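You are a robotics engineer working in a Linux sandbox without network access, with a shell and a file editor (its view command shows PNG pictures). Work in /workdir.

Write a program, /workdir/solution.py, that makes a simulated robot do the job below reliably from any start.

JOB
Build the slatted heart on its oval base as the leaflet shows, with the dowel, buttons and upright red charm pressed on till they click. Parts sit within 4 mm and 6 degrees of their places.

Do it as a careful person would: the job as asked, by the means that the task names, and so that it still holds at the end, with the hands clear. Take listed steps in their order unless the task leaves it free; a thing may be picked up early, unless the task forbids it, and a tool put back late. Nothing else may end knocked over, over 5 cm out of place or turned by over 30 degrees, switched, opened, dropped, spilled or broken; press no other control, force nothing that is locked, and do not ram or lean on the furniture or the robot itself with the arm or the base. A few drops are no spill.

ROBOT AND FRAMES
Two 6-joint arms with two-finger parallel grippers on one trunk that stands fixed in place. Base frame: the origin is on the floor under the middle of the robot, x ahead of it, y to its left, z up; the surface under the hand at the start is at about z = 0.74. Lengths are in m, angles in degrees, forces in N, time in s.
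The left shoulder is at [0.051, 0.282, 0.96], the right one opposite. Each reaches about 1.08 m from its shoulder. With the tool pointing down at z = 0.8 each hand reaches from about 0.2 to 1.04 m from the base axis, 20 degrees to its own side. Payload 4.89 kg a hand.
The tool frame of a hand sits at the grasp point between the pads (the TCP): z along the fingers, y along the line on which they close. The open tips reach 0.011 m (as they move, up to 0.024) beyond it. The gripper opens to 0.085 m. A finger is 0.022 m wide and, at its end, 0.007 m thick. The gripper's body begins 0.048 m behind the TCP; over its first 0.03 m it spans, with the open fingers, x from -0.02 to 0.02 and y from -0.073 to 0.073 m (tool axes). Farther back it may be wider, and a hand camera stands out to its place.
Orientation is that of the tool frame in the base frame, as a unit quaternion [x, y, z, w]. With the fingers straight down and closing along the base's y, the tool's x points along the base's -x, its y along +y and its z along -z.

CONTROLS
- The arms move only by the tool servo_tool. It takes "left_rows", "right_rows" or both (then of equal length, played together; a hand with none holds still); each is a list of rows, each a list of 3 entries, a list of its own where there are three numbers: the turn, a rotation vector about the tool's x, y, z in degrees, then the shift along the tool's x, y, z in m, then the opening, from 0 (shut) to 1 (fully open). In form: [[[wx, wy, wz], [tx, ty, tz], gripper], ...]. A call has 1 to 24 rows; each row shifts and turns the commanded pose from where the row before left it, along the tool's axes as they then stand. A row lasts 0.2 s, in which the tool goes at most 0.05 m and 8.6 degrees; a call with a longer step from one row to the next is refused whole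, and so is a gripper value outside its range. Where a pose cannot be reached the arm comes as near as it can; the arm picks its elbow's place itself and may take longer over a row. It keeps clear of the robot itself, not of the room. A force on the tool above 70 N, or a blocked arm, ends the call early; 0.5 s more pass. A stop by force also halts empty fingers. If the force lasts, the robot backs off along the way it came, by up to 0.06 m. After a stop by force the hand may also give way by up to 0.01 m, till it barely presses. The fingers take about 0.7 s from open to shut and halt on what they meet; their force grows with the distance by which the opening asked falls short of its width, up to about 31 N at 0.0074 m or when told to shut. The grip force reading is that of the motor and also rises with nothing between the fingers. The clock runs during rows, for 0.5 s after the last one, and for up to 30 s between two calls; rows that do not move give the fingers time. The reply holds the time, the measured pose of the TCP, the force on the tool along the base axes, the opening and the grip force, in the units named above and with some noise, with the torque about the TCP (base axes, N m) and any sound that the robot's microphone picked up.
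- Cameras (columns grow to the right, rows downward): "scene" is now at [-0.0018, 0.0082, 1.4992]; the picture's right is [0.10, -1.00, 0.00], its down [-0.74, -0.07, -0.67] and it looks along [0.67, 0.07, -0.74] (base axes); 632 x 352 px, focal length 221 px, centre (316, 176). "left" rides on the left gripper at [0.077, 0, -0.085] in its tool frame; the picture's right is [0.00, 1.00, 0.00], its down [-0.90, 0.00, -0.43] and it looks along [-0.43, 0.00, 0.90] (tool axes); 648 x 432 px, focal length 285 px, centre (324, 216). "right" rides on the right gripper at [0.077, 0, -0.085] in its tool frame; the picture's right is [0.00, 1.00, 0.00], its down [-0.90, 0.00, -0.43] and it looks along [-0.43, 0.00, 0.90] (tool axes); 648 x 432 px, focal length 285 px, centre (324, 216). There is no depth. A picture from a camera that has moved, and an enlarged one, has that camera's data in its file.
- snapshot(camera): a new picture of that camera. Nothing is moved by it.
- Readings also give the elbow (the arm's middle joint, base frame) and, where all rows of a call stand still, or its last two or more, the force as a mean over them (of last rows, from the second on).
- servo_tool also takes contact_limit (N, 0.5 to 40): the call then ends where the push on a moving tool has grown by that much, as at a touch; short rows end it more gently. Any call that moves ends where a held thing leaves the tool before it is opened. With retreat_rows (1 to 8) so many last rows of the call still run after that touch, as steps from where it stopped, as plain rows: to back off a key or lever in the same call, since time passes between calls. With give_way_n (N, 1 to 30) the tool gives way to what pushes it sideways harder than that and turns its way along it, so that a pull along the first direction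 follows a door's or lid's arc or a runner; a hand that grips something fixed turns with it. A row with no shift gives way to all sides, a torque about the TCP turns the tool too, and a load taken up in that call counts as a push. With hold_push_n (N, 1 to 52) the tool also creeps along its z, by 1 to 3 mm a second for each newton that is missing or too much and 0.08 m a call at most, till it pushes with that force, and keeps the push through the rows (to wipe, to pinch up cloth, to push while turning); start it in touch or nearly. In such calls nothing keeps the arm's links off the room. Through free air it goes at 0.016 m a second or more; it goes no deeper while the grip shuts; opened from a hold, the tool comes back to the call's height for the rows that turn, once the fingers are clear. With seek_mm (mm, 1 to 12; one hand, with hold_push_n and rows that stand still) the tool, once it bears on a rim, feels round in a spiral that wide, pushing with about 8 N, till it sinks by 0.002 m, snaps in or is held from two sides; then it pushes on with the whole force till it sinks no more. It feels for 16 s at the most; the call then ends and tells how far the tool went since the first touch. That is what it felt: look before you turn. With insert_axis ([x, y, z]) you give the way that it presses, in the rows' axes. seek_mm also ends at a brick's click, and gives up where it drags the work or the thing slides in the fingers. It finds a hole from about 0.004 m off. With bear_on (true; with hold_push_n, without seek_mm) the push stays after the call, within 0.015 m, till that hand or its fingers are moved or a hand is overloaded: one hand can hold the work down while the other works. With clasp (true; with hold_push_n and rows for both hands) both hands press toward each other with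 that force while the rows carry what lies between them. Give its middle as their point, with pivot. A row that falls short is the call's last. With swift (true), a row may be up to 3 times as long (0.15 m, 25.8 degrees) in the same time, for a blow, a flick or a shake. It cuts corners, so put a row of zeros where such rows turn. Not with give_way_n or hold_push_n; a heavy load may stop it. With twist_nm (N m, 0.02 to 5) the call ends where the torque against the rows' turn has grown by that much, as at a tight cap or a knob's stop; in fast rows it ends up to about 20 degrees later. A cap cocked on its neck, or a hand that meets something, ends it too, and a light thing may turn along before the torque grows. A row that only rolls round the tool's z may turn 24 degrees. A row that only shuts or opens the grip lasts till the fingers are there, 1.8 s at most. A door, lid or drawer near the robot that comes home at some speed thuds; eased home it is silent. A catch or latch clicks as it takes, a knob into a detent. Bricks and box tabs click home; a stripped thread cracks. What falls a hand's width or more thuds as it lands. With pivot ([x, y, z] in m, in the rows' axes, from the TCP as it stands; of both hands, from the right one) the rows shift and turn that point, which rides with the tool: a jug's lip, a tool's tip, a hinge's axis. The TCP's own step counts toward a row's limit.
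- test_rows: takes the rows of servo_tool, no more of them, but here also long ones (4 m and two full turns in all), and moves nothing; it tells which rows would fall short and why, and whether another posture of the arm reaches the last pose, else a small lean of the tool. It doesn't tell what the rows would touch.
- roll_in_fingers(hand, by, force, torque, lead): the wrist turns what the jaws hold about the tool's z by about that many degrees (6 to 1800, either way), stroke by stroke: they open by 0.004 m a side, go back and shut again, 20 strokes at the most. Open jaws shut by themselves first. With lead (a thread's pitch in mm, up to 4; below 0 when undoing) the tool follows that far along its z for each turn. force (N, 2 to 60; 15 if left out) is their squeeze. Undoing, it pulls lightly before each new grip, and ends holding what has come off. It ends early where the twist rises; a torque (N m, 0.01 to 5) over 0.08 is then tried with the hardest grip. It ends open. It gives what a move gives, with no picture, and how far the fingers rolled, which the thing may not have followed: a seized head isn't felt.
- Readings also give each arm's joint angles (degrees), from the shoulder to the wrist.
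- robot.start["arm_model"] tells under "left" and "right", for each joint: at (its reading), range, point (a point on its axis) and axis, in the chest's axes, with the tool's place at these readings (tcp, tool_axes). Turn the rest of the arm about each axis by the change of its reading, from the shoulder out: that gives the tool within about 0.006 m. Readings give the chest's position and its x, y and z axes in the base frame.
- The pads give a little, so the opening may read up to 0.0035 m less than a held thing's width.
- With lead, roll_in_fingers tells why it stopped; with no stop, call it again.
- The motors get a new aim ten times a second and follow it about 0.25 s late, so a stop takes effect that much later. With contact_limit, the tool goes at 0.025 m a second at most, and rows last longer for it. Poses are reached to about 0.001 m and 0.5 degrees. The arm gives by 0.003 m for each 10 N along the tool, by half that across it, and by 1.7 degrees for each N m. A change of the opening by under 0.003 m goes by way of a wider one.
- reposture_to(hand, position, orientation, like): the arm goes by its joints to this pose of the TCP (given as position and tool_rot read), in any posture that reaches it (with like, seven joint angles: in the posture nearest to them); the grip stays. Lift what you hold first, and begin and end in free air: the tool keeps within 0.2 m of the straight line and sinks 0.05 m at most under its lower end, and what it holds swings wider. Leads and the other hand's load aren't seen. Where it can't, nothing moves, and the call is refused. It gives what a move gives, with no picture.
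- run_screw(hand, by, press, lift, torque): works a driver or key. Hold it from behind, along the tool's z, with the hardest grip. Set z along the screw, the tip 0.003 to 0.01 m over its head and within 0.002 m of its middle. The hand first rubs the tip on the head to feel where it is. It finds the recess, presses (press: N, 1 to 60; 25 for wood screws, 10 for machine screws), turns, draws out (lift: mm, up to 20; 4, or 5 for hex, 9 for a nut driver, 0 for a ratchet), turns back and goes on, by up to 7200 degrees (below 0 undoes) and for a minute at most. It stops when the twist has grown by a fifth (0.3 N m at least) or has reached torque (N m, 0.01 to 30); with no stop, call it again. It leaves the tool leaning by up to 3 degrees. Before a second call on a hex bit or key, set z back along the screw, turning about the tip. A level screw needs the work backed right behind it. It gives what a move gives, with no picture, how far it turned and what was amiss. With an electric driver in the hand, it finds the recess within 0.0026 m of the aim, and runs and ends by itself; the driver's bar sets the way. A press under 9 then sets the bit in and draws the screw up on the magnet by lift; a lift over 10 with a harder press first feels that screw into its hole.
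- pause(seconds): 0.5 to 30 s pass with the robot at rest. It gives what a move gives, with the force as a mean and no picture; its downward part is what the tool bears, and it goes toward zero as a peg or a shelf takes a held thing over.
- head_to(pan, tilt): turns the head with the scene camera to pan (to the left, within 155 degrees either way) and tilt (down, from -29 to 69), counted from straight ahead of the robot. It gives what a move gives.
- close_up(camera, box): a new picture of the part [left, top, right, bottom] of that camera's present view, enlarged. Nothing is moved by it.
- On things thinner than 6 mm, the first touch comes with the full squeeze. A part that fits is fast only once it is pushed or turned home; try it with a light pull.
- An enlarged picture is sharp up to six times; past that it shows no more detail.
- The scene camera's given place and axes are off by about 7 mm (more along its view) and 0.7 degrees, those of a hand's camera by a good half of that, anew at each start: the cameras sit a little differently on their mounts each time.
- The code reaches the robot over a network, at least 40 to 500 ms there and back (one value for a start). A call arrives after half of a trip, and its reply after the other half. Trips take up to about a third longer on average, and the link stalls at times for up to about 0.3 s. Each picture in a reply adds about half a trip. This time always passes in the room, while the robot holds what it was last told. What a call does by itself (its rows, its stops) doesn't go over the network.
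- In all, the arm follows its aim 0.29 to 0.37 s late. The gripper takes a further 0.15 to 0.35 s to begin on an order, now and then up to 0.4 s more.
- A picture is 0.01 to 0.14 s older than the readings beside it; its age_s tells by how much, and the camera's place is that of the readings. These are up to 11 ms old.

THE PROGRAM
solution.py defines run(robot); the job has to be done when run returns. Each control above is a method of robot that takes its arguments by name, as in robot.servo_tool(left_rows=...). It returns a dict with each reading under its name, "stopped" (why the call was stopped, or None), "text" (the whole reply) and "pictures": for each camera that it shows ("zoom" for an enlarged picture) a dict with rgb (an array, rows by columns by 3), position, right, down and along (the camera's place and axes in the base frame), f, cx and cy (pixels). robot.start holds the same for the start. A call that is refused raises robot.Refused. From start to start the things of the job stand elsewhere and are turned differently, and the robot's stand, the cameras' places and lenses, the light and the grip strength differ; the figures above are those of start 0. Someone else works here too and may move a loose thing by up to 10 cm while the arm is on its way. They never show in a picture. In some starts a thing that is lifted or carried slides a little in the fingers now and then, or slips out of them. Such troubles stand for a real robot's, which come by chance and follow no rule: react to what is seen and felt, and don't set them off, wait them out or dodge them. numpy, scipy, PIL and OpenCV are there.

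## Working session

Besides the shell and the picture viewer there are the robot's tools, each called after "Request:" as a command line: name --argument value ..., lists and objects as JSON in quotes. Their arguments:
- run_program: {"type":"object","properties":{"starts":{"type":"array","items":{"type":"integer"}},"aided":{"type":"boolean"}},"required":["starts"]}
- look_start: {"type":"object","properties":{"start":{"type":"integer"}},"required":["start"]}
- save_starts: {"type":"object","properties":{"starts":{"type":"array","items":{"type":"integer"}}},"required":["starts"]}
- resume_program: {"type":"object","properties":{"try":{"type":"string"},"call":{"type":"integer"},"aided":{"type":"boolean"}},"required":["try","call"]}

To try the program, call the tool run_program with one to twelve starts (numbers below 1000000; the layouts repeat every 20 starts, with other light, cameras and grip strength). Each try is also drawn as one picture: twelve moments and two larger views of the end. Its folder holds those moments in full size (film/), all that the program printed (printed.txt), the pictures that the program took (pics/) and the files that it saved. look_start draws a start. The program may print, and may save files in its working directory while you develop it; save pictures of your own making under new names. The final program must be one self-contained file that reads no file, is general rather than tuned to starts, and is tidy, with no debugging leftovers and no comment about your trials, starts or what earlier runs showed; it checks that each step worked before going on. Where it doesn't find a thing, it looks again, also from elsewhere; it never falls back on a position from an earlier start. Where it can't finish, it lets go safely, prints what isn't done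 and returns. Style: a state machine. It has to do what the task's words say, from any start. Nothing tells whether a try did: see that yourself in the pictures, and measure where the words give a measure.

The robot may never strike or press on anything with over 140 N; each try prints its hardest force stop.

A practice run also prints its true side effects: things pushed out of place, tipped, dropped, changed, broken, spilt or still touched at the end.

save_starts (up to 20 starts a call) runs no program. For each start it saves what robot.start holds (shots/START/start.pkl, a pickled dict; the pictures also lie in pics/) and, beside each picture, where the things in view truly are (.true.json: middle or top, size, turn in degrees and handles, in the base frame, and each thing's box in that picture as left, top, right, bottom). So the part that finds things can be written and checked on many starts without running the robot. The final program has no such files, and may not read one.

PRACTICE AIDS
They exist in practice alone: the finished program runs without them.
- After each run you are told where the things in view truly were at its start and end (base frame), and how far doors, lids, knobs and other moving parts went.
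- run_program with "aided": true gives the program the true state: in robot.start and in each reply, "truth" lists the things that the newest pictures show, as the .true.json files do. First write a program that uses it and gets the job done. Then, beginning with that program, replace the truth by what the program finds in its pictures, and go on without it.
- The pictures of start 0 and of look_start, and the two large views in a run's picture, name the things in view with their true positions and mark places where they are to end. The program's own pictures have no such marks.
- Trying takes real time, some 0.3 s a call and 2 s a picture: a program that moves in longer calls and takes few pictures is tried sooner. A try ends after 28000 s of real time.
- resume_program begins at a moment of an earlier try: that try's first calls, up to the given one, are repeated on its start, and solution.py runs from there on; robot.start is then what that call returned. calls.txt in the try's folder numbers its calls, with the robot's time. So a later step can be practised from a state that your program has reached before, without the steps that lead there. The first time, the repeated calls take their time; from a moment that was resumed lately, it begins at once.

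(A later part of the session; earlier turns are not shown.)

```bash
cd /workdir; cat dev/src/50_cell.py
```

```text
# -------------------------------------------------------------------- skills

SURVEY_POSES = {hand: [downward((x, y, 1180), 180, tilt) for x, tilt in ((640, -8), (370, 0))]
                for hand, y in zip(HANDS, (200, -260))}
UNSEEN = box((150, 1400), (-800, 800), (TABLE, 1020))
LOOK_DIRECTIONS = [(side, tilt) for tilt in (0, -20, 20, -40) for side in (180, 135, 225, 90, 270)]


class Missing(Trouble):
    """A thing is not where it was last known to be."""

    def __init__(self, kind, point):
        super().__init__(f"the {kind.name} is not where it was")
        self.kind, self.point = kind, point


class NoWay(Trouble):
    """An arm cannot get to a posture."""


class Cell:
    """Both arms and what is known of the table, with the skills that the job is made of."""

    def __init__(self, robot):
        self.link = Link(robot)
        self.arms = self.link.arms
        self.scene, self.steadier, self.steady_pose, self.strained = None, None, None, False
        self.shunned, self.searches, self.bumps = [], 0, 0

    def other(self, arm):
        return self.arms[OTHER[arm.hand]]

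    def free_arms(self, point):
        """The arms that do not steady the frame, the one on the point's side first."""
        arms = sorted(self.arms.values(), key=lambda arm: (arm.hand == "left") != (point[1] > 0))
        return [arm for arm in arms if arm is not self.steadier]

    def planner(self, arm, scene=None):
        other = self.other(arm)
        return Planner(scene or self.scene, arm.hand, other.balls() if other is self.steadier else None)

    # Getting about.

    def route(self, arm, joints, margin):
        """A free way to the posture. Nothing may pass between empty fingers; a load stays over the table if it can."""
        boxes = self.scene.obstacles() if self.scene else [UNSEEN]
        between_fingers = box((-9, 9), (-arm.gap / 2, arm.gap / 2), (-40, fingertip(arm.gap)))
        load = Thing(arm.held, arm.hold).boxes() if arm.held else [between_fingers]
        space = Space(arm.hand, arm.gap, boxes, self.other(arm).balls(), load)
        if arm.held:
            ends = forward(arm.hand, [arm.joints, joints])[0][:, :3, 3]
            space.fence = (np.minimum((self.scene.edge + 70, self.scene.low[1], TABLE), ends.min(0) - 12),
                           np.maximum(np.r_[self.scene.high + (80, 0), TABLE + 340], ends.max(0) + 40))
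            path = space.route(arm.joints, joints, margin)
            if path:
                return path
            space.fence = None
        return space.route(arm.joints, joints, margin)

    def move(self, arm, joints):
        """Takes the arm to a posture; where it stalls or has bumped into something, it gives a wider berth."""
        if not arm.held and abs(arm.gap - arm.opening) > 4:
            arm.set_gap(arm.opening)
        for margin in (14, 28, 38)[min(self.bumps, 2):]:
            if np.abs(arm.joints - joints).max() < 0.5:
                return
            path = self.route(arm, joints, margin) or self.route(arm, joints, 6)
            if path is None:
                raise NoWay(f"the {arm.hand} arm finds no free way")
            stopped = arm.travel(path)
            self.check_hold(arm)
            if stopped != FELL_SHORT:
                break
        if stopped:
            self.bumps += 1
            raise Trouble(stopped)

    def park(self, arm):
        self.move(arm, PARKED[arm.hand])

    def go(self, arm, joints):
        if self.other(arm) is not self.steadier:
            self.park(self.other(arm))
        self.move(arm, joints)

    def check_hold(self, arm):
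        if arm.held and arm.gap < arm.held_gap - 4:
            lost, arm.held = Thing(arm.held, arm.pose @ arm.hold), None
            if lost.kind is STAND:
                self.scene.loose.append(Thing(STAND, flat(*place(lost.pose)[:2], TABLE, heading(lost.pose))))
            raise Missing(lost.kind, place(lost.pose))

    # Looking.

    def cover(self, arm, view, depth=np.inf, layers=()):
        """Where the arms, what the hand holds and these layers hide what lies at this depth."""
        balls = self.other(arm).balls()
        canvas = draw_balls(view, balls[view.depth(balls[:, :3]) < depth], gripper_cover(view))
        layers = [*layers, *Thing(arm.held, view.tool @ arm.hold).layers()] if arm.held else layers
        if layers:
            canvas[cv2.dilate(draw(view, layers, np.eye(4))[0], np.ones((11, 11))) > 0] = 255
        return canvas

    def look(self, arm):
        view = arm.view()
        return view, self.cover(arm, view)

    def face(self, arm, point, distance, first=0):
        """Turns the hand's camera on a point from above; returns whether the arm could."""
        first %= len(LOOK_DIRECTIONS)
        joints = self.planner(arm).look_at(point, distance, LOOK_DIRECTIONS[first:] + LOOK_DIRECTIONS[:first])
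        if joints is None:
            return False
        if not arm.held:
            arm.opening = FULL_GAP
        try:
            self.go(arm, joints)
        except NoWay:
            return False
        return True

    def search(self, kinds, near=None):
        """Looks over the table, from the given place outward, till no part of these kinds is lacking.
        A search that comes to nothing is followed by one from other directions."""
        scene = self.scene
        front, right, (back, left) = scene.edge + 40, scene.low[1], scene.high
        points = [np.array([x, y, TABLE]) for x in (back + 60, (front + back) / 2, front + 20)
                  for y in np.linspace(right + 20, left - 40, 4)]
        if near is not None:
            points = sorted([np.r_[near[:2], TABLE], *points], key=lambda point: length(point - near))
        for point in points:
            if near is None and not any(map(scene.lacks, kinds)):
                return
            near = None
            for arm in self.free_arms(point)[::1 - 2 * (self.searches % 2)]:
                if self.face(arm, point, 380, 7 * self.searches):
                    scene.update(*self.look(arm))
                    break
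        self.searches += 1

    def locate(self, arm, thing):
        """Measures a thing on the table from close by."""
        kind, scene = thing.kind, self.scene
        in_holder = kind is DOWEL and scene.dowel_in_holder
        anchor = flat(*place(thing.pose), heading(thing.pose))
        lying = np.eye(4) if in_holder else inverse(anchor) @ thing.pose
        corners = points_of(thing.layers())
        view = arm.view(corners[corners[:, 2] < TABLE + 100], 22 if kind in SMALL_PARTS else 16)
        nearer = [layer for other in scene.loose + scene.built for layer in other.layers()
                  if other is not thing and other.kind is not HOLDER and length((other.middle - thing.middle)[:2]) < 200]
        nearer += [layer.moved(tray.pose) for tray in scene.trays for layer in TRAY_WALLS]
        nearer = [layer for layer in nearer if points_of([layer])[:, 2].max() > thing.middle[2]
                  and view.depth(points_of([layer])).min() > 15]
        cover = self.cover(arm, view, view.depth(thing.middle), nearer)
        layers = HOLDER.layers + [ROD] if in_holder else [layer.moved(lying) for layer in kind.layers]
        turns = {CHARM: (0, -14, 14), PURPLE: (0, 180), DOWEL: (0, -12, 12) if in_holder else (0,)}.get(kind, (0,))
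        spread = (8, 8, 0.01, 0.01, 0.01, 0 if kind.round and abs(lying[2, 2]) > 0.9 else 6)
        found = best_fit([(view, layers, cover)], [anchor @ turn(Z, angle) for angle in turns], spread, 12)
        found.pose = found.pose @ lying
        if found.support < 0.8 and in_holder:
            leans = [found.pose @ turn(X, a) @ turn(Y, b) for a, b in itertools.product((0, -11, 11), repeat=2)]
            found = better(found, best_fit([(view, [ROD], cover)], leans, (1.5, 1.5, 1, 3, 3, 3), 0))
        elif found.support < (0.55 if kind is STAND else 0.75) and thing not in scene.built:
            found = better(found, self.examine(arm, thing))
        if found.support < 0.55:
            scene.forget(thing)
            raise Missing(kind, thing.middle)
        scene.displace(thing, found.pose)
        if kind in SMALL_PARTS:
            scene.measure_trays(view, self.cover(arm, view, view.depth(thing.middle)))
        if kind.turning_grips and thing.rest != 1 and shows_hole(view, thing.middle + 6.5 * Z) != (thing.rest == 2):
            thing.pose = thing.pose @ shift(0, 0, 13) @ turn(Y, 180)

    def examine(self, arm, thing):
        """Finds from two pictures in which rest, how high and how aslant a thing has come to lie."""
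        kind, looks, near = thing.kind, [], arm.aim
        for pose in (near @ shift(0, 0, -45), near):
            arm.slide(pose, 15, still=2)
            view = arm.view(points_of(thing.layers()), 22)
            looks.append((view, self.cover(arm, view, view.depth(thing.middle))))
        anchor = thing.pose @ inverse(kind.rests[thing.rest])
        level = self.scene.level(kind, thing.middle)
        slant = {BUTTON: 1, CHARM: 3, BEAD: 15}.get(kind, 8)
        fits = []
        for number, rest in enumerate(kind.rests):
            sights = [(view, [layer.moved(rest) for layer in kind.layers], cover) for view, cover in looks]
            yaws = kind.headings(number, 30) if kind in SMALL_PARTS else heading(anchor) + np.array([0, -8, 8, 180])
            rough = max((fit(sights, flat(*place(anchor)[:2], level, yaw), (8, 8, 3, slant / 3, slant / 3, 15), 12)
                         for yaw in yaws), key=lambda found: found.support)
            toward = place(looks[1][0].camera) - place(rough.pose)
            guesses = [shift(toward * rise / toward[2]) @ rough.pose for rise in (0, 7, 14, -7)]
            fits.append(best_fit(sights, guesses, (8, 8, 6, slant, slant, 10), 6))
            fits[-1].pose = fits[-1].pose @ rest
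            sunk = level - points_of(Thing(kind, fits[-1].pose).layers())[:, 2].min()
            fits[-1].support -= 0.3 * (sunk > (10 if level > TABLE + 10 else 2.5))
        return max(fits, key=lambda found: found.support)

    def find_stand(self, arms):
        """Measures the stand from above with the first of the arms that can look there."""
        stand = self.scene.stand
        for arm, first in itertools.product(arms, (0, 0, 7)):
            if self.face(arm, place(stand.pose), 380, first):
                try:
                    return self.locate(arm, stand)
                except Missing:
                    self.scene.spot_stand(*self.look(arm))
        raise Trouble("the stand cannot be seen")

    def twist(self, arm):
        """How many degrees the frame is turned against the stand; None if that does not show."""
        frame = self.scene.find_built(FRAME)
        if not self.face(arm, place(frame.pose), 330):
            return None
        riders = self.scene.riders(frame)
        view = arm.view(points_of(self.scene.shown(riders, riders)), 15)
        layers = [layer.moved(inverse(frame.pose)) for thing in riders for layer in thing.layers()]
        square_on = self.scene.stand.pose @ FRAME_SEAT.pose
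        found = best_fit([(view, layers, self.cover(arm, view, 330))], [square_on], (3, 0.5, 3, 0.5, 5, 0.5), 8)
        return abs(difference(square_on, found.pose)[4]) if found.support > 0.35 else None

    def measure_hold(self, arm, knocked):
        """Corrects how the part sits in the fingers. The camera judges depth poorly, so that is
        left as it was unless the part has plainly slid; upright parts slide along their axis."""
        tip = np.array([0, 0, fingertip(arm.gap) - 5])
        upright = arm.held in (DOWEL, BEAD)
        axis = -arm.hold[:3, 2] if upright else tip - place(arm.mount)
        anchor = shift(tip) @ turn(Y, np.degrees(np.arctan2(axis[0], axis[2])))
        part = Thing(arm.held, inverse(anchor) @ arm.hold)
        corners = points_of(part.layers())
        view = arm.view(apply(arm.pose @ anchor, corners[length(corners) < 130]), 10)
        sights = [(view, part.layers(), gripper_cover(view))]
        guess = view.tool @ anchor
        if upright:
            spread = (0.05, 0.5, 3, 0.1, 2 if knocked else 0.02, 0.1)
            best = best_fit(sights, [guess @ shift(0, 0, slide) for slide in (0, 4, 8)], spread, 0)
            slid = best.support < 0.7
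        else:
            best = fit(sights, guess, (3, 0.5, 0.05, 0.1, 0.3, 0.1))
            slid = abs(difference(guess, best.pose)[0]) > 0.8
        if slid or best.support < 0.85 and not upright:
            ways = ((0, 0, 0), (0, 0, 5), (-5, 0, 0), (5, 0, 0))
            loose = best_fit(sights, [guess @ shift(way) for way in ways], (3, 0.5, 3, 0.1, 1, 0.1), 5)
            best = loose if slid and not upright or loose.support > best.support + 0.1 else best
        if best.support > 0.6:
            arm.hold = inverse(view.tool) @ best.pose @ part.pose

    def measure_host(self, arm, seat):
        """Measures what the held part goes on: first all of it, then the seat enlarged."""
        host = self.scene.host(seat)
        back = inverse(host.pose)
        riders = self.scene.riders(host)
        spread = (6, 0.5, 6, 0.5, 4, 0.5) if seat.in_front else (8, 8, 0.01, 0.1, 0.1, 5)
        if seat.kind is FRAME:
            spread = (8, 0.01, 0.01, 0.01, 0.01, 0.01)
        view = arm.view(points_of(self.scene.shown(riders, riders)), 10)
        cover = self.cover(arm, view, view.depth(place(host.pose)) - 30)
        layers = [layer.moved(back) for layer in self.scene.shown(riders, riders)]
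        whole = best_fit([(view, layers, cover)], [host.pose], spread, 10)
        if whole.support < 0.45:
            raise Missing(host.kind, place(host.pose))
        self.scene.displace(host, whole.pose)

        mouth = seat.out(host.pose, seat.travel)
        view = arm.view(apply(mouth, seat.contacts), 45 if seat.kind in SLATS else 25)
        cover = self.cover(arm, view, view.depth(place(host.pose)) - 30)
        layers = [layer.moved(inverse(host.pose)) for layer in self.scene.shown(riders, [host])]
        close = fit([(view, layers, cover)], host.pose, (1, min(1, 2 * spread[1]), 0.01, 0.01, 0.01, 0.01), reach=1.2)
        if close.support > 0.4:
            self.scene.displace(host, close.pose)

    # Handling.

    def pick(self, arm, thing, options):
        """Takes a thing by one of the grips, which come with the strokes that are to follow."""
        planner = self.planner(arm)
        untried = [option for option in options if option[0] not in self.shunned]

        def plan_for(*choices, like=None):
            return next(filter(None, (planner.fetch(thing, choice, like) for choice in choices)), None)

        plan = plan_for(untried, options)
        for _ in range(3):
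            if not plan:
                break
            arm.opening = plan.stroke.gap
            self.go(arm, plan.stroke.joints)
            self.locate(arm, thing)
            plan = plan_for([option for option in options if option[0] is plan.grip], untried, options, like=arm.joints)
            if plan and np.abs(plan.stroke.joints - arm.joints).max() < 17:
                return self.grasp(arm, plan)
        raise Trouble(f"the {thing.kind.name} cannot be gripped like that where it lies")

    def grasp(self, arm, plan):
        thing, goal, width = plan.thing, plan.stroke.pose, plan.grip.width
        ahead = goal @ shift(0, 0, -APPROACH)
        arm.opening = plan.stroke.gap
        arm.slide(ahead)
        near = goal @ shift(0, 0, -min(width, 30) - 4)
        arm.slide(near, 15, still=1)
        arm.settle(near, free=goal[:3, 2])
        short = arm.feel(goal, 6, 3)
        if short < (DEEP_GRIP + 0.5 if thing.kind in SLATS and plan.grip.cost < SHALLOW_COST else 2):
            arm.set_gap(width - 10)
        if abs(arm.gap + 0.5 - width) > 3.5:
            self.shunned.append(plan.grip)
            arm.set_gap(plan.stroke.gap)
            arm.slide(ahead, 15)
            raise Missing(thing.kind, thing.middle)
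        arm.take(thing.kind, inverse(arm.pose) @ thing.pose, plan.grip)
        self.scene.loose.remove(thing)
        self.scene.dowel_in_holder &= thing.kind is not DOWEL
        arm.lift(18, 6)
        arm.lift(APPROACH - 18, 21)
        self.check_hold(arm)

    def release(self, arm, gap):
        """Lets go of what the hand holds and draws the hand back."""
        arm.held = None
        arm.set_gap(gap)
        arm.slide(arm.aim @ shift(0, 0, -20), 10)
        arm.slide(arm.aim @ shift(0, 0, 20 - APPROACH), 20, still=1)

    def put(self, arm, spots):
        """Lays what the hand holds on the first of these spots that it can reach."""
        planner = self.planner(arm)
        for spot in spots:
            thing = Thing(arm.held, spot)
            stroke = planner.put(thing, arm.hold, arm.width)
            if stroke:
                break
        else:
            raise Trouble(f"there is no place to lay the {arm.held.name}")
        self.go(arm, stroke.joints)
        arm.slide(shift(0, 0, 16) @ stroke.pose, 15, still=1)
        arm.settle(shift(0, 0, 16) @ stroke.pose, free=Z)
        arm.feel(shift(0, 0, -0.5) @ stroke.pose, 5, 2)
        self.check_hold(arm)
        self.scene.loose.append(thing)
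        self.release(arm, stroke.gap)
        return thing

    def empty_hands(self):
        for arm in self.arms.values():
            if arm.held:
                held = Thing(arm.held, arm.pose @ arm.hold)
                self.put(arm, (spot for rest in range(len(held.kind.rests))
                               for spot in free_spots(self.scene, held, rest)[:90:2]))

    def relocate(self, thing, spots):
        """Moves a loose thing to the first of the spots that a hand can bring it to; None if there is none."""
        kind, hands = thing.kind, []
        for arm in self.free_arms(thing.middle):
            planner = self.planner(arm, self.scene.without(thing))
            grips = [grip for grip in (kind.turning_grips if thing.rest else ()) or kind.grips if planner.pick(thing, grip)]
            hands += [(arm, planner, grips)] if grips else []
        for spot in spots if hands else ():
            for arm, planner, grips in hands:
                puts = [(grip, planner.put(Thing(kind, spot), inverse(grip.pose), grip.width)) for grip in grips]
                if any(stroke for _, stroke in puts):
                    self.pick(arm, thing, [option for option in puts if option[1]])
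                    moved = self.put(arm, itertools.chain([spot], spots))
                    moved.handled = thing.handled
                    return moved
        return None

    def drag(self, thing):
        """Slides a thing that is hemmed in to where it can be gripped: by a shove, or pressed on its top."""
        looker = next((arm for arm in self.free_arms(thing.middle) if self.face(arm, thing.middle, 240)), None)
        if looker:
            self.locate(looker, thing)
        offsets = list(itertools.islice(ways_out(self.scene, thing), 24))
        shove_first = thing.kind in SMALL_PARTS or thing.handled % 3 == 0
        for shove in [*SHOVES, None] if shove_first else [None, *SHOVES]:
            for offset, arm in itertools.product(offsets, self.free_arms(thing.middle)):
                planner = self.planner(arm, self.scene.without(thing))
                stroke = planner.shove(thing, offset, *shove) if shove else planner.drag(thing, offset)
                moved = Thing(thing.kind, shift(offset) @ thing.pose)
                if stroke and any(planner.pick(moved, grip) for grip in (*thing.kind.grips, *thing.kind.turning_grips)):
                    return self.draw_along(arm, thing, stroke, offset, bool(shove))
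        raise Trouble(f"the {thing.kind.name} cannot be moved")

    def draw_along(self, arm, thing, stroke, offset, from_behind):
        arm.opening = FULL_GAP
        self.go(arm, stroke.joints)
        known = thing.middle
        self.locate(arm, thing)
        touch = shift(thing.middle - known) @ stroke.pose
        arm.set_gap(0)
        arm.slide(shift(0, 0, 22) @ touch, 15, still=1)
        arm.settle(shift(0, 0, 22) @ touch, free=Z)
        if from_behind:
            if arm.feel(shift(0, 0, -0.5) @ touch, 3, 1.5) < 5:
                arm.slide(shift(offset + unit(offset)) @ arm.aim, 2, contact_limit=6)
                thing.pose = shift((place(arm.pose) - place(touch)) * (1, 1, 0)) @ thing.pose
        elif arm.feel(shift(0, 0, -4) @ touch, 2.5, 1.5) > 0.5:
            arm.follow([arm.aim] * 8 + straight(arm.aim, shift(1.2 * offset) @ arm.aim, 2.5), hold_push_n=4)
            thing.pose = shift(1.2 * offset) @ thing.pose
        arm.lift(APPROACH, 15)
        arm.set_gap(FULL_GAP)
        self.locate(arm, thing)

    def mount(self, arm, seat):
        """Brings the held part to its seat and leaves it there."""
        stroke = self.planner(arm).mount(seat, arm.hold, arm.width)
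        if not stroke:
            raise Trouble(f"the {seat.kind.name} cannot be mounted as it is held")
        self.go(arm, stroke.joints)
        clicks = self.link.clicks
        for attempt, aside in enumerate((0, 0, 1.6, -1.6)):
            if self.steadier:
                self.steadier.settle(self.steady_pose, 2)
            self.measure_hold(arm, attempt > 0)
            self.measure_host(arm, seat)
            seated = self.scene.host(seat).pose @ seat.pose
            goal = min((seated @ spin @ inverse(arm.hold) for spin in seat.kind.spins),
                       key=lambda pose: length(difference(arm.pose, pose)[3:]))
            outward = seated[:3, :3] @ seat.axis
            if self.insert(arm, seat, shift(aside * np.cross(goal[:3, 1], outward)) @ goal, outward):
                break
            arm.slide(shift((seat.travel + LOOK_GAP) * outward) @ goal, 10, still=1)
            self.check_hold(arm)
        else:
            raise Trouble(f"the {seat.kind.name} does not go on")
        if seat.clicks and self.link.clicks == clicks:
            arm.press(outward, seat.force)
        self.release(arm, arm.width + 7)
        if seat.kind in SLATS:
            arm.set_gap(0)
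            if arm.gap > 3:
                arm.held, arm.held_gap = seat.kind, arm.gap
                self.measure_hold(arm, True)
                raise Trouble(f"the {seat.kind.name} has stayed in the hand")
        return self.link.clicks > clicks

    def insert(self, arm, seat, goal, outward):
        """Feels the part into its seat, as far as the fingers allow; returns whether it went in."""
        def left():
            return (place(arm.pose) - place(goal)) @ outward

        def advance(to, step):
            return left() < to + 1 or arm.feel(shift((to - left()) * outward) @ arm.aim, 5, step) < 1.8

        last = 2.0 if seat.clicks else 0.3
        if seat.kind in SLATS:
            tips = apply(inverse(arm.hold), [(x, 0, fingertip(arm.gap)) for x in (-10, 10)])
            last = max(2.0 - tips[:, 2].min(), 4.0)
            if last > seat.travel - 5.5:
                raise Trouble(f"the {seat.kind.name} has slid too deep into the fingers")
        before = shift((seat.travel + 7) * outward) @ goal
        arm.slide(before, 15, still=1)
        arm.settle(before, free=outward)
        clicks = self.link.clicks
        if not advance(max(seat.travel - 8, last), 1) and left() > seat.travel - 4:
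            arm.seek(outward)
            self.strained = True
        if left() < seat.travel - 5 and advance(8, 4):
            advance(last, 1.5)
        self.check_hold(arm)
        return left() < min(last + 2.5, seat.travel - 4.5) or self.link.clicks > clicks

    def push_home(self, arm, seat, force):
        """Pushes a part that hangs in its seat with the shut fingers; returns whether it clicked."""
        seated = self.scene.host(seat).pose @ seat.pose
        outward, clicks = seated[:3, 2], self.link.clicks
        leading_corner = (-np.clip(40 * outward @ arm.aim[:3, 0], -8, 8), 0, fingertip(0))
        goal = shift(apply(seated, (0, 0, seat.kind.bulk[0].top)) - apply(arm.aim, leading_corner)) @ arm.aim
        arm.opening = 0.0
        arm.slide(shift(max((place(goal) - place(arm.aim)) @ outward + 30, 0) * outward) @ arm.aim, 15)
        arm.slide(shift(30 * outward) @ goal, 15, still=3)
        arm.slide(shift(14 * outward) @ goal, 10, still=1)
        arm.settle(shift(14 * outward) @ goal, 0.8, outward)
        arm.feel(shift(outward) @ goal, 3, 1.5)
        arm.press(outward, force)
        arm.slide(shift(APPROACH * outward) @ goal, 15)
        arm.set_gap(FULL_GAP)
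        return self.link.clicks > clicks

    def misfit(self, arm, seat):
        """Looks how far a part sits from its place and how far it is turned; None if it does not show.
        A part on the dowel can only be too high; if it shows to one side, the stand has slid."""
        host = self.scene.host(seat)
        thing = Thing(seat.kind, host.pose @ seat.pose)
        view = arm.view(points_of(thing.layers()), 14)
        layers = [ROD] if seat.kind is DOWEL else seat.kind.layers
        sight = (view, layers, self.cover(arm, view, view.depth(place(thing.pose)) - 30))
        found = best_fit([sight], [thing.pose], (2, 2, 3, 0.3, 0.3, 0 if seat.kind.round else 3), 8)
        if found.support < 0.5:
            return None
        off = difference(thing.pose, found.pose)
        return length(off[:2]) if seat.in_front else abs(off[:3] @ seat.axis), length(off[3:])

    def steady(self, arm):
        """Takes hold of the frame from behind, so that parts can be pushed on it."""
        if self.steadier is arm and not self.strained:
            return
        self.unsteady()
        self.find_stand([arm])
        stroke = self.planner(arm).steady()
        if not stroke:
            raise Trouble("the frame cannot be held")
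        arm.opening = stroke.gap
        self.go(arm, stroke.joints)
        near = stroke.pose @ shift(0, 0, -35)
        arm.slide(near, 15, still=1)
        arm.settle(near, free=near[:3, 2])
        if arm.feel(stroke.pose, 5, 4) > 2:
            arm.slide(stroke.pose @ shift(0, 0, -APPROACH), 15)
            raise Missing(STAND, place(self.scene.stand.pose))
        for gap in (75, 71, 67, 58):
            arm.set_gap(gap)
        self.steadier, self.steady_pose, self.strained = arm, arm.pose, False
        if abs(arm.gap - 67.5) > 4.5:
            self.unsteady()
            raise Missing(STAND, place(self.scene.stand.pose))
        self.scene.displace(self.scene.find_built(FRAME), self.scene.stand.pose @ FRAME_SEAT.pose)

    def unsteady(self):
        if self.steadier:
            arm, self.steadier = self.steadier, None
            self.release(arm, FULL_GAP - 3)
```

Request:
run_program --starts '[61,73,74,79,60,65,66,68,69,71,72,76]'

```text
start 61: the program ran to its end; ended at 1503 s after 716 calls; force stops 0; side effects: none; picture: runs/053_start61/film.png
truly, at the start (base frame, m): oval base middle [0.539, -0.024, 0.749], turned 157.0 degrees; large bead middle [0.396, -0.379, 0.757], turned 121.0 degrees; large bead middle [0.71, -0.335, 0.752], turned 114.0 degrees; large bead middle [0.568, -0.332, 0.757], turned 120.0 degrees; batten frame middle [0.322, -0.074, 0.756], turned -91.0 degrees; white slat middle [0.509, 0.293, 0.756], turned -91.0 degrees; blue slat middle [0.373, 0.296, 0.756], turned -91.0 degrees; purple slat middle [0.434, 0.295, 0.76], turned -91.0 degrees; black slat middle [0.303, 0.297, 0.756], turned -91.0 degrees; square dowel middle [0.55, -0.39, 0.844], turned -90.0 degrees; wooden button middle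 [0.413, -0.242, 0.752], turned 144.0 degrees; wooden button middle [0.572, -0.172, 0.752], turned -135.0 degrees; wooden button middle [0.431, -0.466, 0.747], turned 135.0 degrees; wooden button middle [0.444, -0.378, 0.752], turned 28.0 degrees; wooden button middle [0.399, -0.302, 0.752], turned 10.0 degrees; wooden button middle [0.648, -0.302, 0.747], turned 68.0 degrees
truly, at the end (base frame, m): oval base middle [0.553, 0.005, 0.749], turned 90.0 degrees; large bead middle [0.554, 0.005, 0.777], turned 82.0 degrees; large bead middle [0.553, 0.006, 0.8], turned 126.0 degrees; large bead middle [0.552, 0.005, 0.823], turned -151.0 degrees; batten frame middle [0.546, 0.005, 0.953], turned -91.0 degrees; white slat middle [0.542, 0.005, 0.873], turned -91.0 degrees; blue slat middle [0.541, 0.005, 0.926], turned -91.0 degrees; purple slat middle [0.536, 0.005, 0.965], turned -91.0 degrees; black slat middle [0.539, 0.005, 1.016], turned -91.0 degrees; square dowel middle [0.553, 0.005, 0.844], turned -1.0 degrees; wooden button middle [0.53, 0.032, 1.009], turned 90.0 degrees; wooden button middle [0.532, -0.022, 0.892], turned -94.0 degrees; wooden button middle [0.53, -0.022, 0.965], turned 87.0 degrees; wooden button middle [0.531, 0.032, 0.965], turned -92.0 degrees; wooden button middle [0.529, -0.022, 1.009], turned -92.0 degrees; wooden button middle [0.532, 0.032, 0.926], turned 90.0 degrees
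END step 18 calls 716 t 1503.0

start 73: the program ran to its end; ended at 1165 s after 665 calls; force stops 0; side effects: none; picture: runs/053_start73/film.png
truly, at the start (base frame, m): oval base middle [0.518, 0.002, 0.749], turned -95.0 degrees; large bead middle [0.555, -0.318, 0.757], turned -19.0 degrees; large bead middle [0.503, -0.524, 0.752], turned 141.0 degrees; large bead middle [0.357, -0.037, 0.752], turned -127.0 degrees; batten frame middle [0.49, -0.22, 0.761], turned -90.0 degrees; white slat middle [0.519, 0.324, 0.756], turned -91.0 degrees; blue slat middle [0.331, 0.09, 0.743], turned -146.0 degrees; purple slat middle [0.445, 0.326, 0.76], turned -91.0 degrees; black slat middle [0.314, 0.33, 0.756], turned -91.0 degrees; square dowel middle [0.55, -0.39, 0.844], turned -90.0 degrees; wooden button middle [0.57, -0.116, 0.747], turned 17.0 degrees; red heart charm middle [0.247, -0.208, 0.746], turned -76.0 degrees; button tray middle [0.435, -0.295, 0.748], turned -90.0 degrees; slat tray middle [0.419, 0.327, 0.748], turned -91.0 degrees; heart leaflet middle [0.764, 0.002, 0.873], turned -75.0 degrees
truly, at the end (base frame, m): oval base middle [0.541, 0.065, 0.749], turned -90.0 degrees; large bead middle [0.541, 0.065, 0.823], turned 12.0 degrees; large bead middle [0.541, 0.065, 0.777], turned 46.0 degrees; large bead middle [0.541, 0.065, 0.8], turned -133.0 degrees; batten frame middle [0.533, 0.065, 0.953], turned -90.0 degrees; white slat middle [0.53, 0.065, 0.873], turned -90.0 degrees; blue slat middle [0.528, 0.065, 0.926], turned -91.0 degrees; purple slat middle [0.524, 0.065, 0.965], turned -90.0 degrees; black slat middle [0.526, 0.065, 1.016], turned -90.0 degrees; square dowel middle [0.541, 0.065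, 0.844], turned 89.0 degrees; wooden button middle [0.519, 0.092, 0.926], turned 92.0 degrees; wooden button middle [0.517, 0.038, 0.965], turned -79.0 degrees; wooden button middle [0.519, 0.038, 0.892], turned -90.0 degrees; wooden button middle [0.516, 0.038, 1.009], turned -94.0 degrees; wooden button middle [0.518, 0.038, 0.926], turned 88.0 degrees; wooden button middle [0.52, 0.092, 0.892], turned 88.0 degrees
END step 18 calls 665 t 1165.1

start 74: the program ran to its end; ended at 2005 s after 1117 calls; force stops 0; side effects: none; picture: runs/053_start74/film.png
truly, at the start (base frame, m): oval base middle [0.58, 0.004, 0.749], turned 27.0 degrees; large bead middle [0.345, -0.157, 0.752], turned 102.0 degrees; large bead middle [0.776, -0.299, 0.752], turned -104.0 degrees; large bead middle [0.391, -0.473, 0.752], turned -73.0 degrees; batten frame middle [0.59, -0.22, 0.761], turned -90.0 degrees; white slat middle [0.627, 0.295, 0.756], turned -98.0 degrees; blue slat middle [0.493, 0.315, 0.756], turned -98.0 degrees; purple slat middle [0.553, 0.306, 0.76], turned -98.0 degrees; black slat middle [0.424, 0.325, 0.756], turned -98.0 degrees; square dowel middle [0.65, -0.39, 0.844], turned -90.0 degrees; wooden button middle [0.427, -0.388, 0.752], turned -6.0 degrees; wooden button middle [0.448, -0.252, 0.752], turned -147.0 degrees; wooden button middle [0.546, -0.328, 0.752], turned -30.0 degrees; wooden button middle [0.395, 0.041, 0.747], turned 84.0 degrees; wooden button middle [0.592, -0.122, 0.747], turned -36.0 degrees; wooden button middle [0.407, -0.108, 0.747], turned -171.0 degrees
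truly, at the end (base frame, m): oval base middle [0.553, 0.05, 0.749], turned 91.0 degrees; large bead middle [0.552, 0.05, 0.8], turned 43.0 degrees; large bead middle [0.552, 0.05, 0.823], turned -89.0 degrees; large bead middle [0.553, 0.05, 0.777], turned 121.0 degrees; batten frame middle [0.545, 0.05, 0.953], turned -89.0 degrees; white slat middle [0.542, 0.05, 0.873], turned -89.0 degrees; blue slat middle [0.541, 0.049, 0.926], turned -89.0 degrees; purple slat middle [0.544, 0.051, 0.965], turned 91.0 degrees; black slat middle [0.538, 0.051, 1.016], turned -89.0 degrees; square dowel middle [0.553, 0.05, 0.844], turned -179.0 degrees; wooden button middle [0.529, 0.023, 1.009], turned 111.0 degrees; wooden button middle [0.528, 0.077, 1.009], turned -91.0 degrees; wooden button middle [0.529, 0.077, 0.965], turned -87.0 degrees; wooden button middle [0.532, 0.023, 0.892], turned 87.0 degrees; wooden button middle [0.531, 0.077, 0.892], turned 89.0 degrees; wooden button middle [0.531, 0.023, 0.926], turned -93.0 degrees
Not done: charm.
END step 17 calls 1117 t 2005.2

start 79: the program ran to its end; ended at 1416 s after 681 calls; force stops 0; side effects: none; picture: runs/053_start79/film.png
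truly, at the start (base frame, m): oval base middle [0.549, -0.034, 0.749], turned -75.0 degrees; large bead middle [0.575, -0.377, 0.757], turned -45.0 degrees; large bead middle [0.422, -0.44, 0.757], turned -21.0 degrees; large bead middle [0.309, -0.139, 0.752], turned 71.0 degrees; batten frame middle [0.489, -0.27, 0.761], turned 104.0 degrees; white slat middle [0.575, 0.257, 0.756], turned -101.0 degrees; blue slat middle [0.442, 0.283, 0.756], turned -101.0 degrees; purple slat middle [0.502, 0.272, 0.76], turned -101.0 degrees; black slat middle [0.374, 0.297, 0.756], turned -101.0 degrees; square dowel middle [0.6, -0.44, 0.844], turned -90.0 degrees; wooden button middle [0.681, -0.25, 0.747], turned -62.0 degrees; wooden button middle [0.655, -0.334, 0.747], turned 172.0 degrees; wooden button middle [0.646, -0.196, 0.747], turned 91.0 degrees; wooden button middle [0.762, -0.452, 0.747], turned 14.0 degrees; wooden button middle [0.606, -0.254, 0.752], turned -92.0 degrees; red heart charm middle [0.41, -0.08, 0.746], turned 129.0 degrees
truly, at the end (base frame, m): oval base middle [0.554, -0.002, 0.749], turned -91.0 degrees; large bead middle [0.554, -0.003, 0.823], turned -18.0 degrees; large bead middle [0.554, -0.003, 0.777], turned -83.0 degrees; large bead middle [0.554, -0.002, 0.8], turned 98.0 degrees; batten frame middle [0.547, -0.002, 0.953], turned -91.0 degrees; white slat middle [0.543, -0.002, 0.873], turned -91.0 degrees; blue slat middle [0.542, -0.001, 0.926], turned -91.0 degrees; purple slat middle [0.537, -0.002, 0.965], turned -90.0 degrees; black slat middle [0.54, -0.001, 1.016], turned -91.0 degrees; square dowel middle [0.554, -0.002, 0.844], turned 89.0 degrees; wooden button middle [0.533, 0.025, 0.926], turned -92.0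 degrees; wooden button middle [0.533, -0.029, 0.892], turned 92.0 degrees; wooden button middle [0.532, -0.029, 0.926], turned 91.0 degrees; wooden button middle [0.534, 0.025, 0.892], turned -88.0 degrees; wooden button middle [0.531, 0.026, 1.009], turned 89.0 degrees; wooden button middle [0.53, -0.028, 1.009], turned 86.0 degrees
END step 18 calls 681 t 1416.2

start 60: the program ran to its end; ended at 1284 s after 721 calls; force stops 0; side effects: none; picture: runs/053_start60/film.png
truly, at the start (base frame, m): oval base middle [0.709, 0.045, 0.749], turned 173.0 degrees; large bead middle [0.658, -0.363, 0.757], turned -70.0 degrees; large bead middle [0.863, -0.278, 0.752], turned 15.0 degrees; large bead middle [0.517, -0.05, 0.752], turned 122.0 degrees; batten frame middle [0.715, -0.169, 0.761], turned 73.0 degrees; white slat middle [0.766, 0.333, 0.756], turned -95.0 degrees; blue slat middle [0.631, 0.345, 0.756], turned -95.0 degrees; purple slat middle [0.692, 0.339, 0.76], turned -95.0 degrees; black slat middle [0.561, 0.351, 0.756], turned -95.0 degrees; square dowel middle [0.8, -0.34, 0.844], turned -90.0 degrees; wooden button middle [0.56, -0.322, 0.752], turned -54.0 degrees; wooden button middle [0.733, -0.398, 0.747], turned -170.0 degrees; wooden button middle [0.948, -0.344, 0.747], turned -29.0 degrees; wooden button middle [0.826, -0.219, 0.752], turned -159.0 degrees; wooden button middle [0.589, -0.014, 0.747], turned -173.0 degrees; wooden button middle [0.605, -0.143, 0.752], turned 151.0 degrees
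truly, at the end (base frame, m): oval base middle [0.593, 0.093, 0.749], turned 89.0 degrees; large bead middle [0.593, 0.093, 0.8], turned 109.0 degrees; large bead middle [0.593, 0.092, 0.823], turned 103.0 degrees; large bead middle [0.593, 0.093, 0.777], turned 120.0 degrees; batten frame middle [0.585, 0.093, 0.953], turned -91.0 degrees; white slat middle [0.582, 0.093, 0.873], turned -91.0 degrees; blue slat middle [0.581, 0.094, 0.926], turned -91.0 degrees; purple slat middle [0.576, 0.093, 0.965], turned -91.0 degrees; black slat middle [0.578, 0.092, 1.016], turned -91.0 degrees; square dowel middle [0.593, 0.093, 0.844], turned -91.0 degrees; wooden button middle [0.57, 0.066, 0.926], turned -89.0 degrees; wooden button middle [0.569, 0.12, 1.009], turned -95.0 degrees; wooden button middle [0.572, 0.12, 0.892], turned -91.0 degrees; wooden button middle [0.571, 0.12, 0.926], turned 88.0 degrees; wooden button middle [0.571, 0.066, 0.892], turned 91.0 degrees; wooden button middle [0.568, 0.066, 1.009], turned -89.0 degrees
END step 18 calls 721 t 1283.5

start 65: the program ran to its end; ended at 1226 s after 698 calls; force stops 0; side effects: none; picture: runs/053_start65/film.png
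truly, at the start (base frame, m): oval base middle [0.643, -0.123, 0.749], turned -103.0 degrees; large bead middle [0.733, -0.269, 0.752], turned -20.0 degrees; large bead middle [0.405, -0.474, 0.757], turned 145.0 degrees; large bead middle [0.508, -0.14, 0.752], turned 124.0 degrees; batten frame middle [0.577, -0.367, 0.761], turned 103.0 degrees; white slat middle [0.641, 0.188, 0.756], turned -90.0 degrees; blue slat middle [0.346, 0.164, 0.743], turned 90.0 degrees; purple slat middle [0.51, 0.025, 0.747], turned 1.0 degrees; black slat middle [0.436, 0.188, 0.756], turned -90.0 degrees; square dowel middle [0.65, -0.49, 0.844], turned -90.0 degrees; wooden button middle [0.391, -0.422, 0.752], turned 103.0 degrees; wooden button middle [0.401, -0.345, 0.752], turned 46.0 degrees; wooden button middle [0.84, -0.434, 0.747], turned 162.0 degrees; wooden button middle [0.423, -0.228, 0.747], turned -46.0 degrees; wooden button middle [0.393, -0.021, 0.747], turned -163.0 degrees; wooden button middle [0.381, -0.077, 0.747], turned -39.0 degrees
truly, at the end (base frame, m): oval base middle [0.548, -0.137, 0.749], turned -91.0 degrees; large bead middle [0.549, -0.136, 0.823], turned -25.0 degrees; large bead middle [0.549, -0.137, 0.777], turned 83.0 degrees; large bead middle [0.548, -0.136, 0.8], turned 104.0 degrees; batten frame middle [0.541, -0.136, 0.953], turned -91.0 degrees; white slat middle [0.538, -0.136, 0.873], turned -91.0 degrees; blue slat middle [0.536, -0.136, 0.926], turned -91.0 degrees; purple slat middle [0.531, -0.135, 0.965], turned -91.0 degrees; black slat middle [0.534, -0.136, 1.016], turned -91.0 degrees; square dowel middle [0.548, -0.137, 0.844], turned 89.0 degrees; wooden button middle [0.528, -0.109, 0.892], turned -93.0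 degrees; wooden button middle [0.527, -0.109, 0.926], turned -90.0 degrees; wooden button middle [0.526, -0.163, 0.926], turned 89.0 degrees; wooden button middle [0.525, -0.163, 0.965], turned 89.0 degrees; wooden button middle [0.525, -0.109, 1.009], turned -87.0 degrees; wooden button middle [0.524, -0.163, 1.009], turned -100.0 degrees
END step 18 calls 698 t 1226.5

start 66: the program ran to its end; ended at 1390 s after 736 calls; force stops 0; side effects: none; picture: runs/053_start66/film.png
truly, at the start (base frame, m): oval base middle [0.794, 0.024, 0.749], turned 103.0 degrees; large bead middle [0.915, -0.143, 0.752], turned 113.0 degrees; large bead middle [0.698, -0.244, 0.757], turned 135.0 degrees; large bead middle [0.617, -0.309, 0.757], turned 144.0 degrees; batten frame middle [0.807, -0.252, 0.761], turned -147.0 degrees; white slat middle [0.849, 0.31, 0.756], turned -93.0 degrees; blue slat middle [0.714, 0.318, 0.756], turned -93.0 degrees; purple slat middle [0.775, 0.314, 0.76], turned -93.0 degrees; black slat middle [0.644, 0.322, 0.756], turned -93.0 degrees; square dowel middle [0.85, -0.39, 0.844], turned -90.0 degrees; wooden button middle [0.639, -0.085, 0.747], turned 21.0 degrees; wooden button middle [0.565, 0.016, 0.747], turned -44.0 degrees; wooden button middle [0.54, -0.276, 0.747], turned 50.0 degrees; wooden button middle [0.677, 0.103, 0.747], turned 164.0 degrees; wooden button middle [0.701, -0.503, 0.747], turned -175.0 degrees; wooden button middle [0.657, -0.017, 0.747], turned -3.0 degrees
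truly, at the end (base frame, m): oval base middle [0.604, -0.041, 0.749], turned 91.0 degrees; large bead middle [0.604, -0.04, 0.823], turned -162.0 degrees; large bead middle [0.605, -0.041, 0.777], turned 139.0 degrees; large bead middle [0.604, -0.042, 0.8], turned 128.0 degrees; batten frame middle [0.597, -0.041, 0.953], turned -88.0 degrees; white slat middle [0.593, -0.041, 0.873], turned -88.0 degrees; blue slat middle [0.592, -0.041, 0.926], turned -88.0 degrees; purple slat middle [0.587, -0.041, 0.965], turned -88.0 degrees; black slat middle [0.59, -0.042, 1.016], turned -88.0 degrees; square dowel middle [0.604, -0.041, 0.844], turned 2.0 degrees; wooden button middle [0.584, -0.068, 0.892], turned 92.0 degrees; wooden button middle [0.581, -0.014, 0.965], turned -90.0 degrees; wooden button middle [0.582, -0.014, 0.926], turned 92.0 degrees; wooden button middle [0.582, -0.014, 0.892], turned -88.0 degrees; wooden button middle [0.58, -0.015, 1.009], turned -83.0 degrees; wooden button middle [0.582, -0.068, 0.965], turned 83.0 degrees
END step 18 calls 736 t 1389.7

start 68: the program ran to its end; ended at 1343 s after 680 calls; force stops 0; side effects: none; picture: runs/053_start68/film.png
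truly, at the start (base frame, m): oval base middle [0.602, 0.046, 0.749], turned -89.0 degrees; large bead middle [0.797, -0.206, 0.752], turned -33.0 degrees; large bead middle [0.617, -0.458, 0.752], turned 4.0 degrees; large bead middle [0.553, -0.323, 0.757], turned -117.0 degrees; batten frame middle [0.614, -0.212, 0.761], turned 82.0 degrees; white slat middle [0.625, 0.351, 0.756], turned -95.0 degrees; blue slat middle [0.434, 0.074, 0.743], turned -144.0 degrees; purple slat middle [0.517, 0.33, 0.76], turned 97.0 degrees; black slat middle [0.421, 0.367, 0.756], turned -95.0 degrees; square dowel middle [0.65, -0.34, 0.844], turned -90.0 degrees; wooden button middle [0.517, -0.245, 0.752], turned 82.0 degrees; wooden button middle [0.568, -0.443, 0.747], turned -57.0 degrees; wooden button middle [0.675, -0.291, 0.752], turned 107.0 degrees; wooden button middle [0.589, -0.075, 0.747], turned 65.0 degrees; wooden button middle [0.411, -0.346, 0.752], turned 42.0 degrees; wooden button middle [0.452, -0.353, 0.752], turned 134.0 degrees
truly, at the end (base frame, m): oval base middle [0.553, 0.098, 0.749], turned -91.0 degrees; large bead middle [0.552, 0.098, 0.823], turned -7.0 degrees; large bead middle [0.553, 0.097, 0.8], turned -92.0 degrees; large bead middle [0.553, 0.097, 0.777], turned -173.0 degrees; batten frame middle [0.545, 0.098, 0.953], turned -91.0 degrees; white slat middle [0.542, 0.098, 0.873], turned -91.0 degrees; blue slat middle [0.541, 0.098, 0.926], turned -91.0 degrees; purple slat middle [0.536, 0.098, 0.965], turned -91.0 degrees; black slat middle [0.538, 0.098, 1.016], turned -91.0 degrees; square dowel middle [0.553, 0.098, 0.844], turned 89.0 degrees; wooden button middle [0.528, 0.071, 1.009], turned -91.0 degrees; wooden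 button middle [0.531, 0.125, 0.926], turned -93.0 degrees; wooden button middle [0.532, 0.125, 0.892], turned 88.0 degrees; wooden button middle [0.53, 0.071, 0.926], turned 91.0 degrees; wooden button middle [0.53, 0.125, 0.965], turned -141.0 degrees; wooden button middle [0.529, 0.071, 0.965], turned 89.0 degrees
END step 18 calls 680 t 1343.0

start 69: the program ran to its end; ended at 1420 s after 775 calls; force stops 0; side effects: none; picture: runs/053_start69/film.png
truly, at the start (base frame, m): oval base middle [0.723, 0.021, 0.749], turned 78.0 degrees; large bead middle [0.614, -0.239, 0.757], turned -67.0 degrees; large bead middle [0.68, -0.337, 0.757], turned -101.0 degrees; large bead middle [0.548, -0.106, 0.752], turned -9.0 degrees; batten frame middle [0.525, 0.055, 0.756], turned -104.0 degrees; white slat middle [0.714, 0.296, 0.756], turned -95.0 degrees; blue slat middle [0.579, 0.308, 0.756], turned -95.0 degrees; purple slat middle [0.64, 0.303, 0.76], turned -95.0 degrees; black slat middle [0.509, 0.315, 0.756], turned -95.0 degrees; square dowel middle [0.75, -0.39, 0.844], turned -90.0 degrees; wooden button middle [0.722, -0.212, 0.752], turned -34.0 degrees; wooden button middle [0.464, -0.079, 0.747], turned -147.0 degrees; wooden button middle [0.764, -0.14, 0.747], turned 175.0 degrees; wooden button middle [0.633, -0.122, 0.747], turned -104.0 degrees; wooden button middle [0.852, -0.248, 0.747], turned -121.0 degrees; wooden button middle [0.529, -0.195, 0.752], turned 135.0 degrees
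truly, at the end (base frame, m): oval base middle [0.578, 0.053, 0.749], turned 90.0 degrees; large bead middle [0.578, 0.053, 0.777], turned -62.0 degrees; large bead middle [0.577, 0.053, 0.823], turned -90.0 degrees; large bead middle [0.577, 0.054, 0.8], turned -18.0 degrees; batten frame middle [0.57, 0.053, 0.953], turned -91.0 degrees; white slat middle [0.567, 0.053, 0.873], turned -91.0 degrees; blue slat middle [0.565, 0.053, 0.926], turned -91.0 degrees; purple slat middle [0.56, 0.054, 0.965], turned -90.0 degrees; black slat middle [0.563, 0.054, 1.016], turned -91.0 degrees; square dowel middle [0.578, 0.053, 0.844], turned -1.0 degrees; wooden button middle [0.555, 0.026, 0.926], turned 98.0 degrees; wooden button middle [0.554, 0.08, 1.009], turned -90.0 degrees; wooden button middle [0.556, 0.026, 0.892], turned -91.0 degrees; wooden button middle [0.553, 0.027, 0.965], turned -91.0 degrees; wooden button middle [0.557, 0.08, 0.892], turned -93.0 degrees; wooden button middle [0.555, 0.08, 0.965], turned 88.0 degrees
END step 18 calls 775 t 1419.7

start 71: the program ran to its end; ended at 1279 s after 679 calls; force stops 0; side effects: none; picture: runs/053_start71/film.png
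truly, at the start (base frame, m): oval base middle [0.685, 0.052, 0.749], turned 79.0 degrees; large bead middle [0.596, -0.105, 0.752], turned -65.0 degrees; large bead middle [0.743, -0.117, 0.752], turned -68.0 degrees; large bead middle [0.46, -0.24, 0.752], turned -29.0 degrees; batten frame middle [0.693, -0.235, 0.761], turned -90.0 degrees; white slat middle [0.733, 0.323, 0.756], turned -94.0 degrees; blue slat middle [0.598, 0.333, 0.756], turned -94.0 degrees; purple slat middle [0.658, 0.328, 0.76], turned -94.0 degrees; black slat middle [0.528, 0.338, 0.756], turned -94.0 degrees; square dowel middle [0.753, -0.405, 0.844], turned -90.0 degrees; wooden button middle [0.567, 0.126, 0.747], turned -31.0 degrees; wooden button middle [0.509, -0.038, 0.747], turned -49.0 degrees; wooden button middle [0.835, -0.313, 0.747], turned -92.0 degrees; wooden button middle [0.738, -0.141, 0.747], turned 46.0 degrees; wooden button middle [0.486, -0.086, 0.747], turned 124.0 degrees; wooden button middle [0.45, -0.321, 0.747], turned 2.0 degrees
truly, at the end (base frame, m): oval base middle [0.575, 0.08, 0.749], turned 90.0 degrees; large bead middle [0.574, 0.079, 0.777], turned -35.0 degrees; large bead middle [0.574, 0.08, 0.8], turned -89.0 degrees; large bead middle [0.575, 0.08, 0.823], turned -126.0 degrees; batten frame middle [0.567, 0.08, 0.953], turned -90.0 degrees; white slat middle [0.564, 0.079, 0.873], turned -90.0 degrees; blue slat middle [0.562, 0.079, 0.926], turned -90.0 degrees; purple slat middle [0.558, 0.08, 0.965], turned -90.0 degrees; black slat middle [0.561, 0.079, 1.016], turned -90.0 degrees; square dowel middle [0.574, 0.08, 0.844], turned 0.0 degrees; wooden button middle [0.553, 0.107, 0.927], turned 90.0 degrees; wooden button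 middle [0.552, 0.053, 0.965], turned -84.0 degrees; wooden button middle [0.553, 0.107, 0.893], turned 91.0 degrees; wooden button middle [0.553, 0.053, 0.892], turned 89.0 degrees; wooden button middle [0.552, 0.107, 0.966], turned -90.0 degrees; wooden button middle [0.551, 0.107, 1.01], turned 93.0 degrees
END step 18 calls 679 t 1278.9

start 72: the program ran to its end; ended at 1366 s after 732 calls; force stops 0; side effects: none; picture: runs/053_start72/film.png
truly, at the start (base frame, m): oval base middle [0.512, -0.131, 0.749], turned -104.0 degrees; large bead middle [0.349, -0.292, 0.757], turned -54.0 degrees; large bead middle [0.345, -0.474, 0.757], turned -89.0 degrees; large bead middle [0.632, -0.257, 0.752], turned -163.0 degrees; batten frame middle [0.477, -0.337, 0.761], turned -136.0 degrees; white slat middle [0.53, 0.139, 0.756], turned -90.0 degrees; blue slat middle [0.395, 0.14, 0.756], turned -90.0 degrees; purple slat middle [0.456, 0.14, 0.76], turned -90.0 degrees; black slat middle [0.325, 0.14, 0.756], turned -90.0 degrees; square dowel middle [0.55, -0.49, 0.844], turned -90.0 degrees; wooden button middle [0.439, -0.617, 0.747], turned 97.0 degrees; wooden button middle [0.606, -0.379, 0.747], turned -145.0 degrees; wooden button middle [0.605, -0.507, 0.747], turned -111.0 degrees; heart leaflet middle [0.769, -0.009, 0.873], turned -89.0 degrees; slat tray middle [0.43, 0.14, 0.748], turned -90.0 degrees; button tray middle [0.435, -0.395, 0.748], turned -90.0 degrees
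truly, at the end (base frame, m): oval base middle [0.552, -0.116, 0.749], turned -91.0 degrees; large bead middle [0.552, -0.116, 0.8], turned -40.0 degrees; large bead middle [0.552, -0.117, 0.777], turned -167.0 degrees; large bead middle [0.552, -0.115, 0.823], turned -168.0 degrees; batten frame middle [0.545, -0.115, 0.953], turned -90.0 degrees; white slat middle [0.541, -0.116, 0.873], turned -90.0 degrees; blue slat middle [0.54, -0.115, 0.926], turned -91.0 degrees; purple slat middle [0.535, -0.116, 0.965], turned -90.0 degrees; black slat middle [0.538, -0.115, 1.016], turned -90.0 degrees; square dowel middle [0.552, -0.116, 0.844], turned 90.0 degrees; wooden button middle [0.528, -0.142, 1.009], turned 87.0 degrees; wooden button middle [0.531, -0.143, 0.892], turned 110.0 degrees; wooden button middle [0.528, -0.088, 1.009], turned 90.0 degrees; wooden button middle [0.53, -0.088, 0.965], turned 90.0 degrees; wooden button middle [0.53, -0.088, 0.926], turned 89.0 degrees; wooden button middle [0.53, -0.142, 0.926], turned 91.0 degrees
END step 18 calls 732 t 1365.6

start 76: the program ran to its end; ended at 1551 s after 782 calls; force stops 0; side effects: none; picture: runs/053_start76/film.png
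truly, at the start (base frame, m): oval base middle [0.834, 0.047, 0.749], turned 175.0 degrees; large bead middle [0.684, 0.064, 0.752], turned -46.0 degrees; large bead middle [0.604, -0.111, 0.757], turned 68.0 degrees; large bead middle [0.595, 0.105, 0.752], turned -73.0 degrees; batten frame middle [0.79, -0.12, 0.761], turned -90.0 degrees; white slat middle [0.84, 0.352, 0.756], turned -91.0 degrees; blue slat middle [0.705, 0.355, 0.756], turned -91.0 degrees; purple slat middle [0.766, 0.354, 0.76], turned -91.0 degrees; black slat middle [0.635, 0.357, 0.756], turned -91.0 degrees; square dowel middle [0.85, -0.29, 0.844], turned -90.0 degrees; wooden button middle [0.584, 0.032, 0.747], turned -28.0 degrees; wooden button middle [0.702, -0.29, 0.752], turned 50.0 degrees; wooden button middle [0.676, -0.381, 0.747], turned 5.0 degrees; wooden button middle [0.722, -0.397, 0.747], turned -59.0 degrees; wooden button middle [0.668, 0.139, 0.747], turned 26.0 degrees; wooden button middle [0.664, -0.043, 0.747], turned 3.0 degrees
truly, at the end (base frame, m): oval base middle [0.602, 0.102, 0.749], turned 90.0 degrees; large bead middle [0.602, 0.102, 0.8], turned -56.0 degrees; large bead middle [0.601, 0.102, 0.823], turned 143.0 degrees; large bead middle [0.601, 0.101, 0.777], turned -25.0 degrees; batten frame middle [0.594, 0.102, 0.953], turned -90.0 degrees; white slat middle [0.591, 0.101, 0.873], turned -90.0 degrees; blue slat middle [0.59, 0.102, 0.926], turned -90.0 degrees; purple slat middle [0.585, 0.102, 0.965], turned -90.0 degrees; black slat middle [0.587, 0.102, 1.016], turned -90.0 degrees; square dowel middle [0.602, 0.102, 0.844], turned -90.0 degrees; wooden button middle [0.579, 0.075, 0.965], turned 92.0 degrees; wooden button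 middle [0.58, 0.129, 0.926], turned 90.0 degrees; wooden button middle [0.578, 0.075, 1.009], turned 94.0 degrees; wooden button middle [0.579, 0.129, 0.965], turned -93.0 degrees; wooden button middle [0.58, 0.075, 0.926], turned 89.0 degrees; wooden button middle [0.581, 0.075, 0.892], turned 89.0 degrees
END step 18 calls 782 t 1550.5
```

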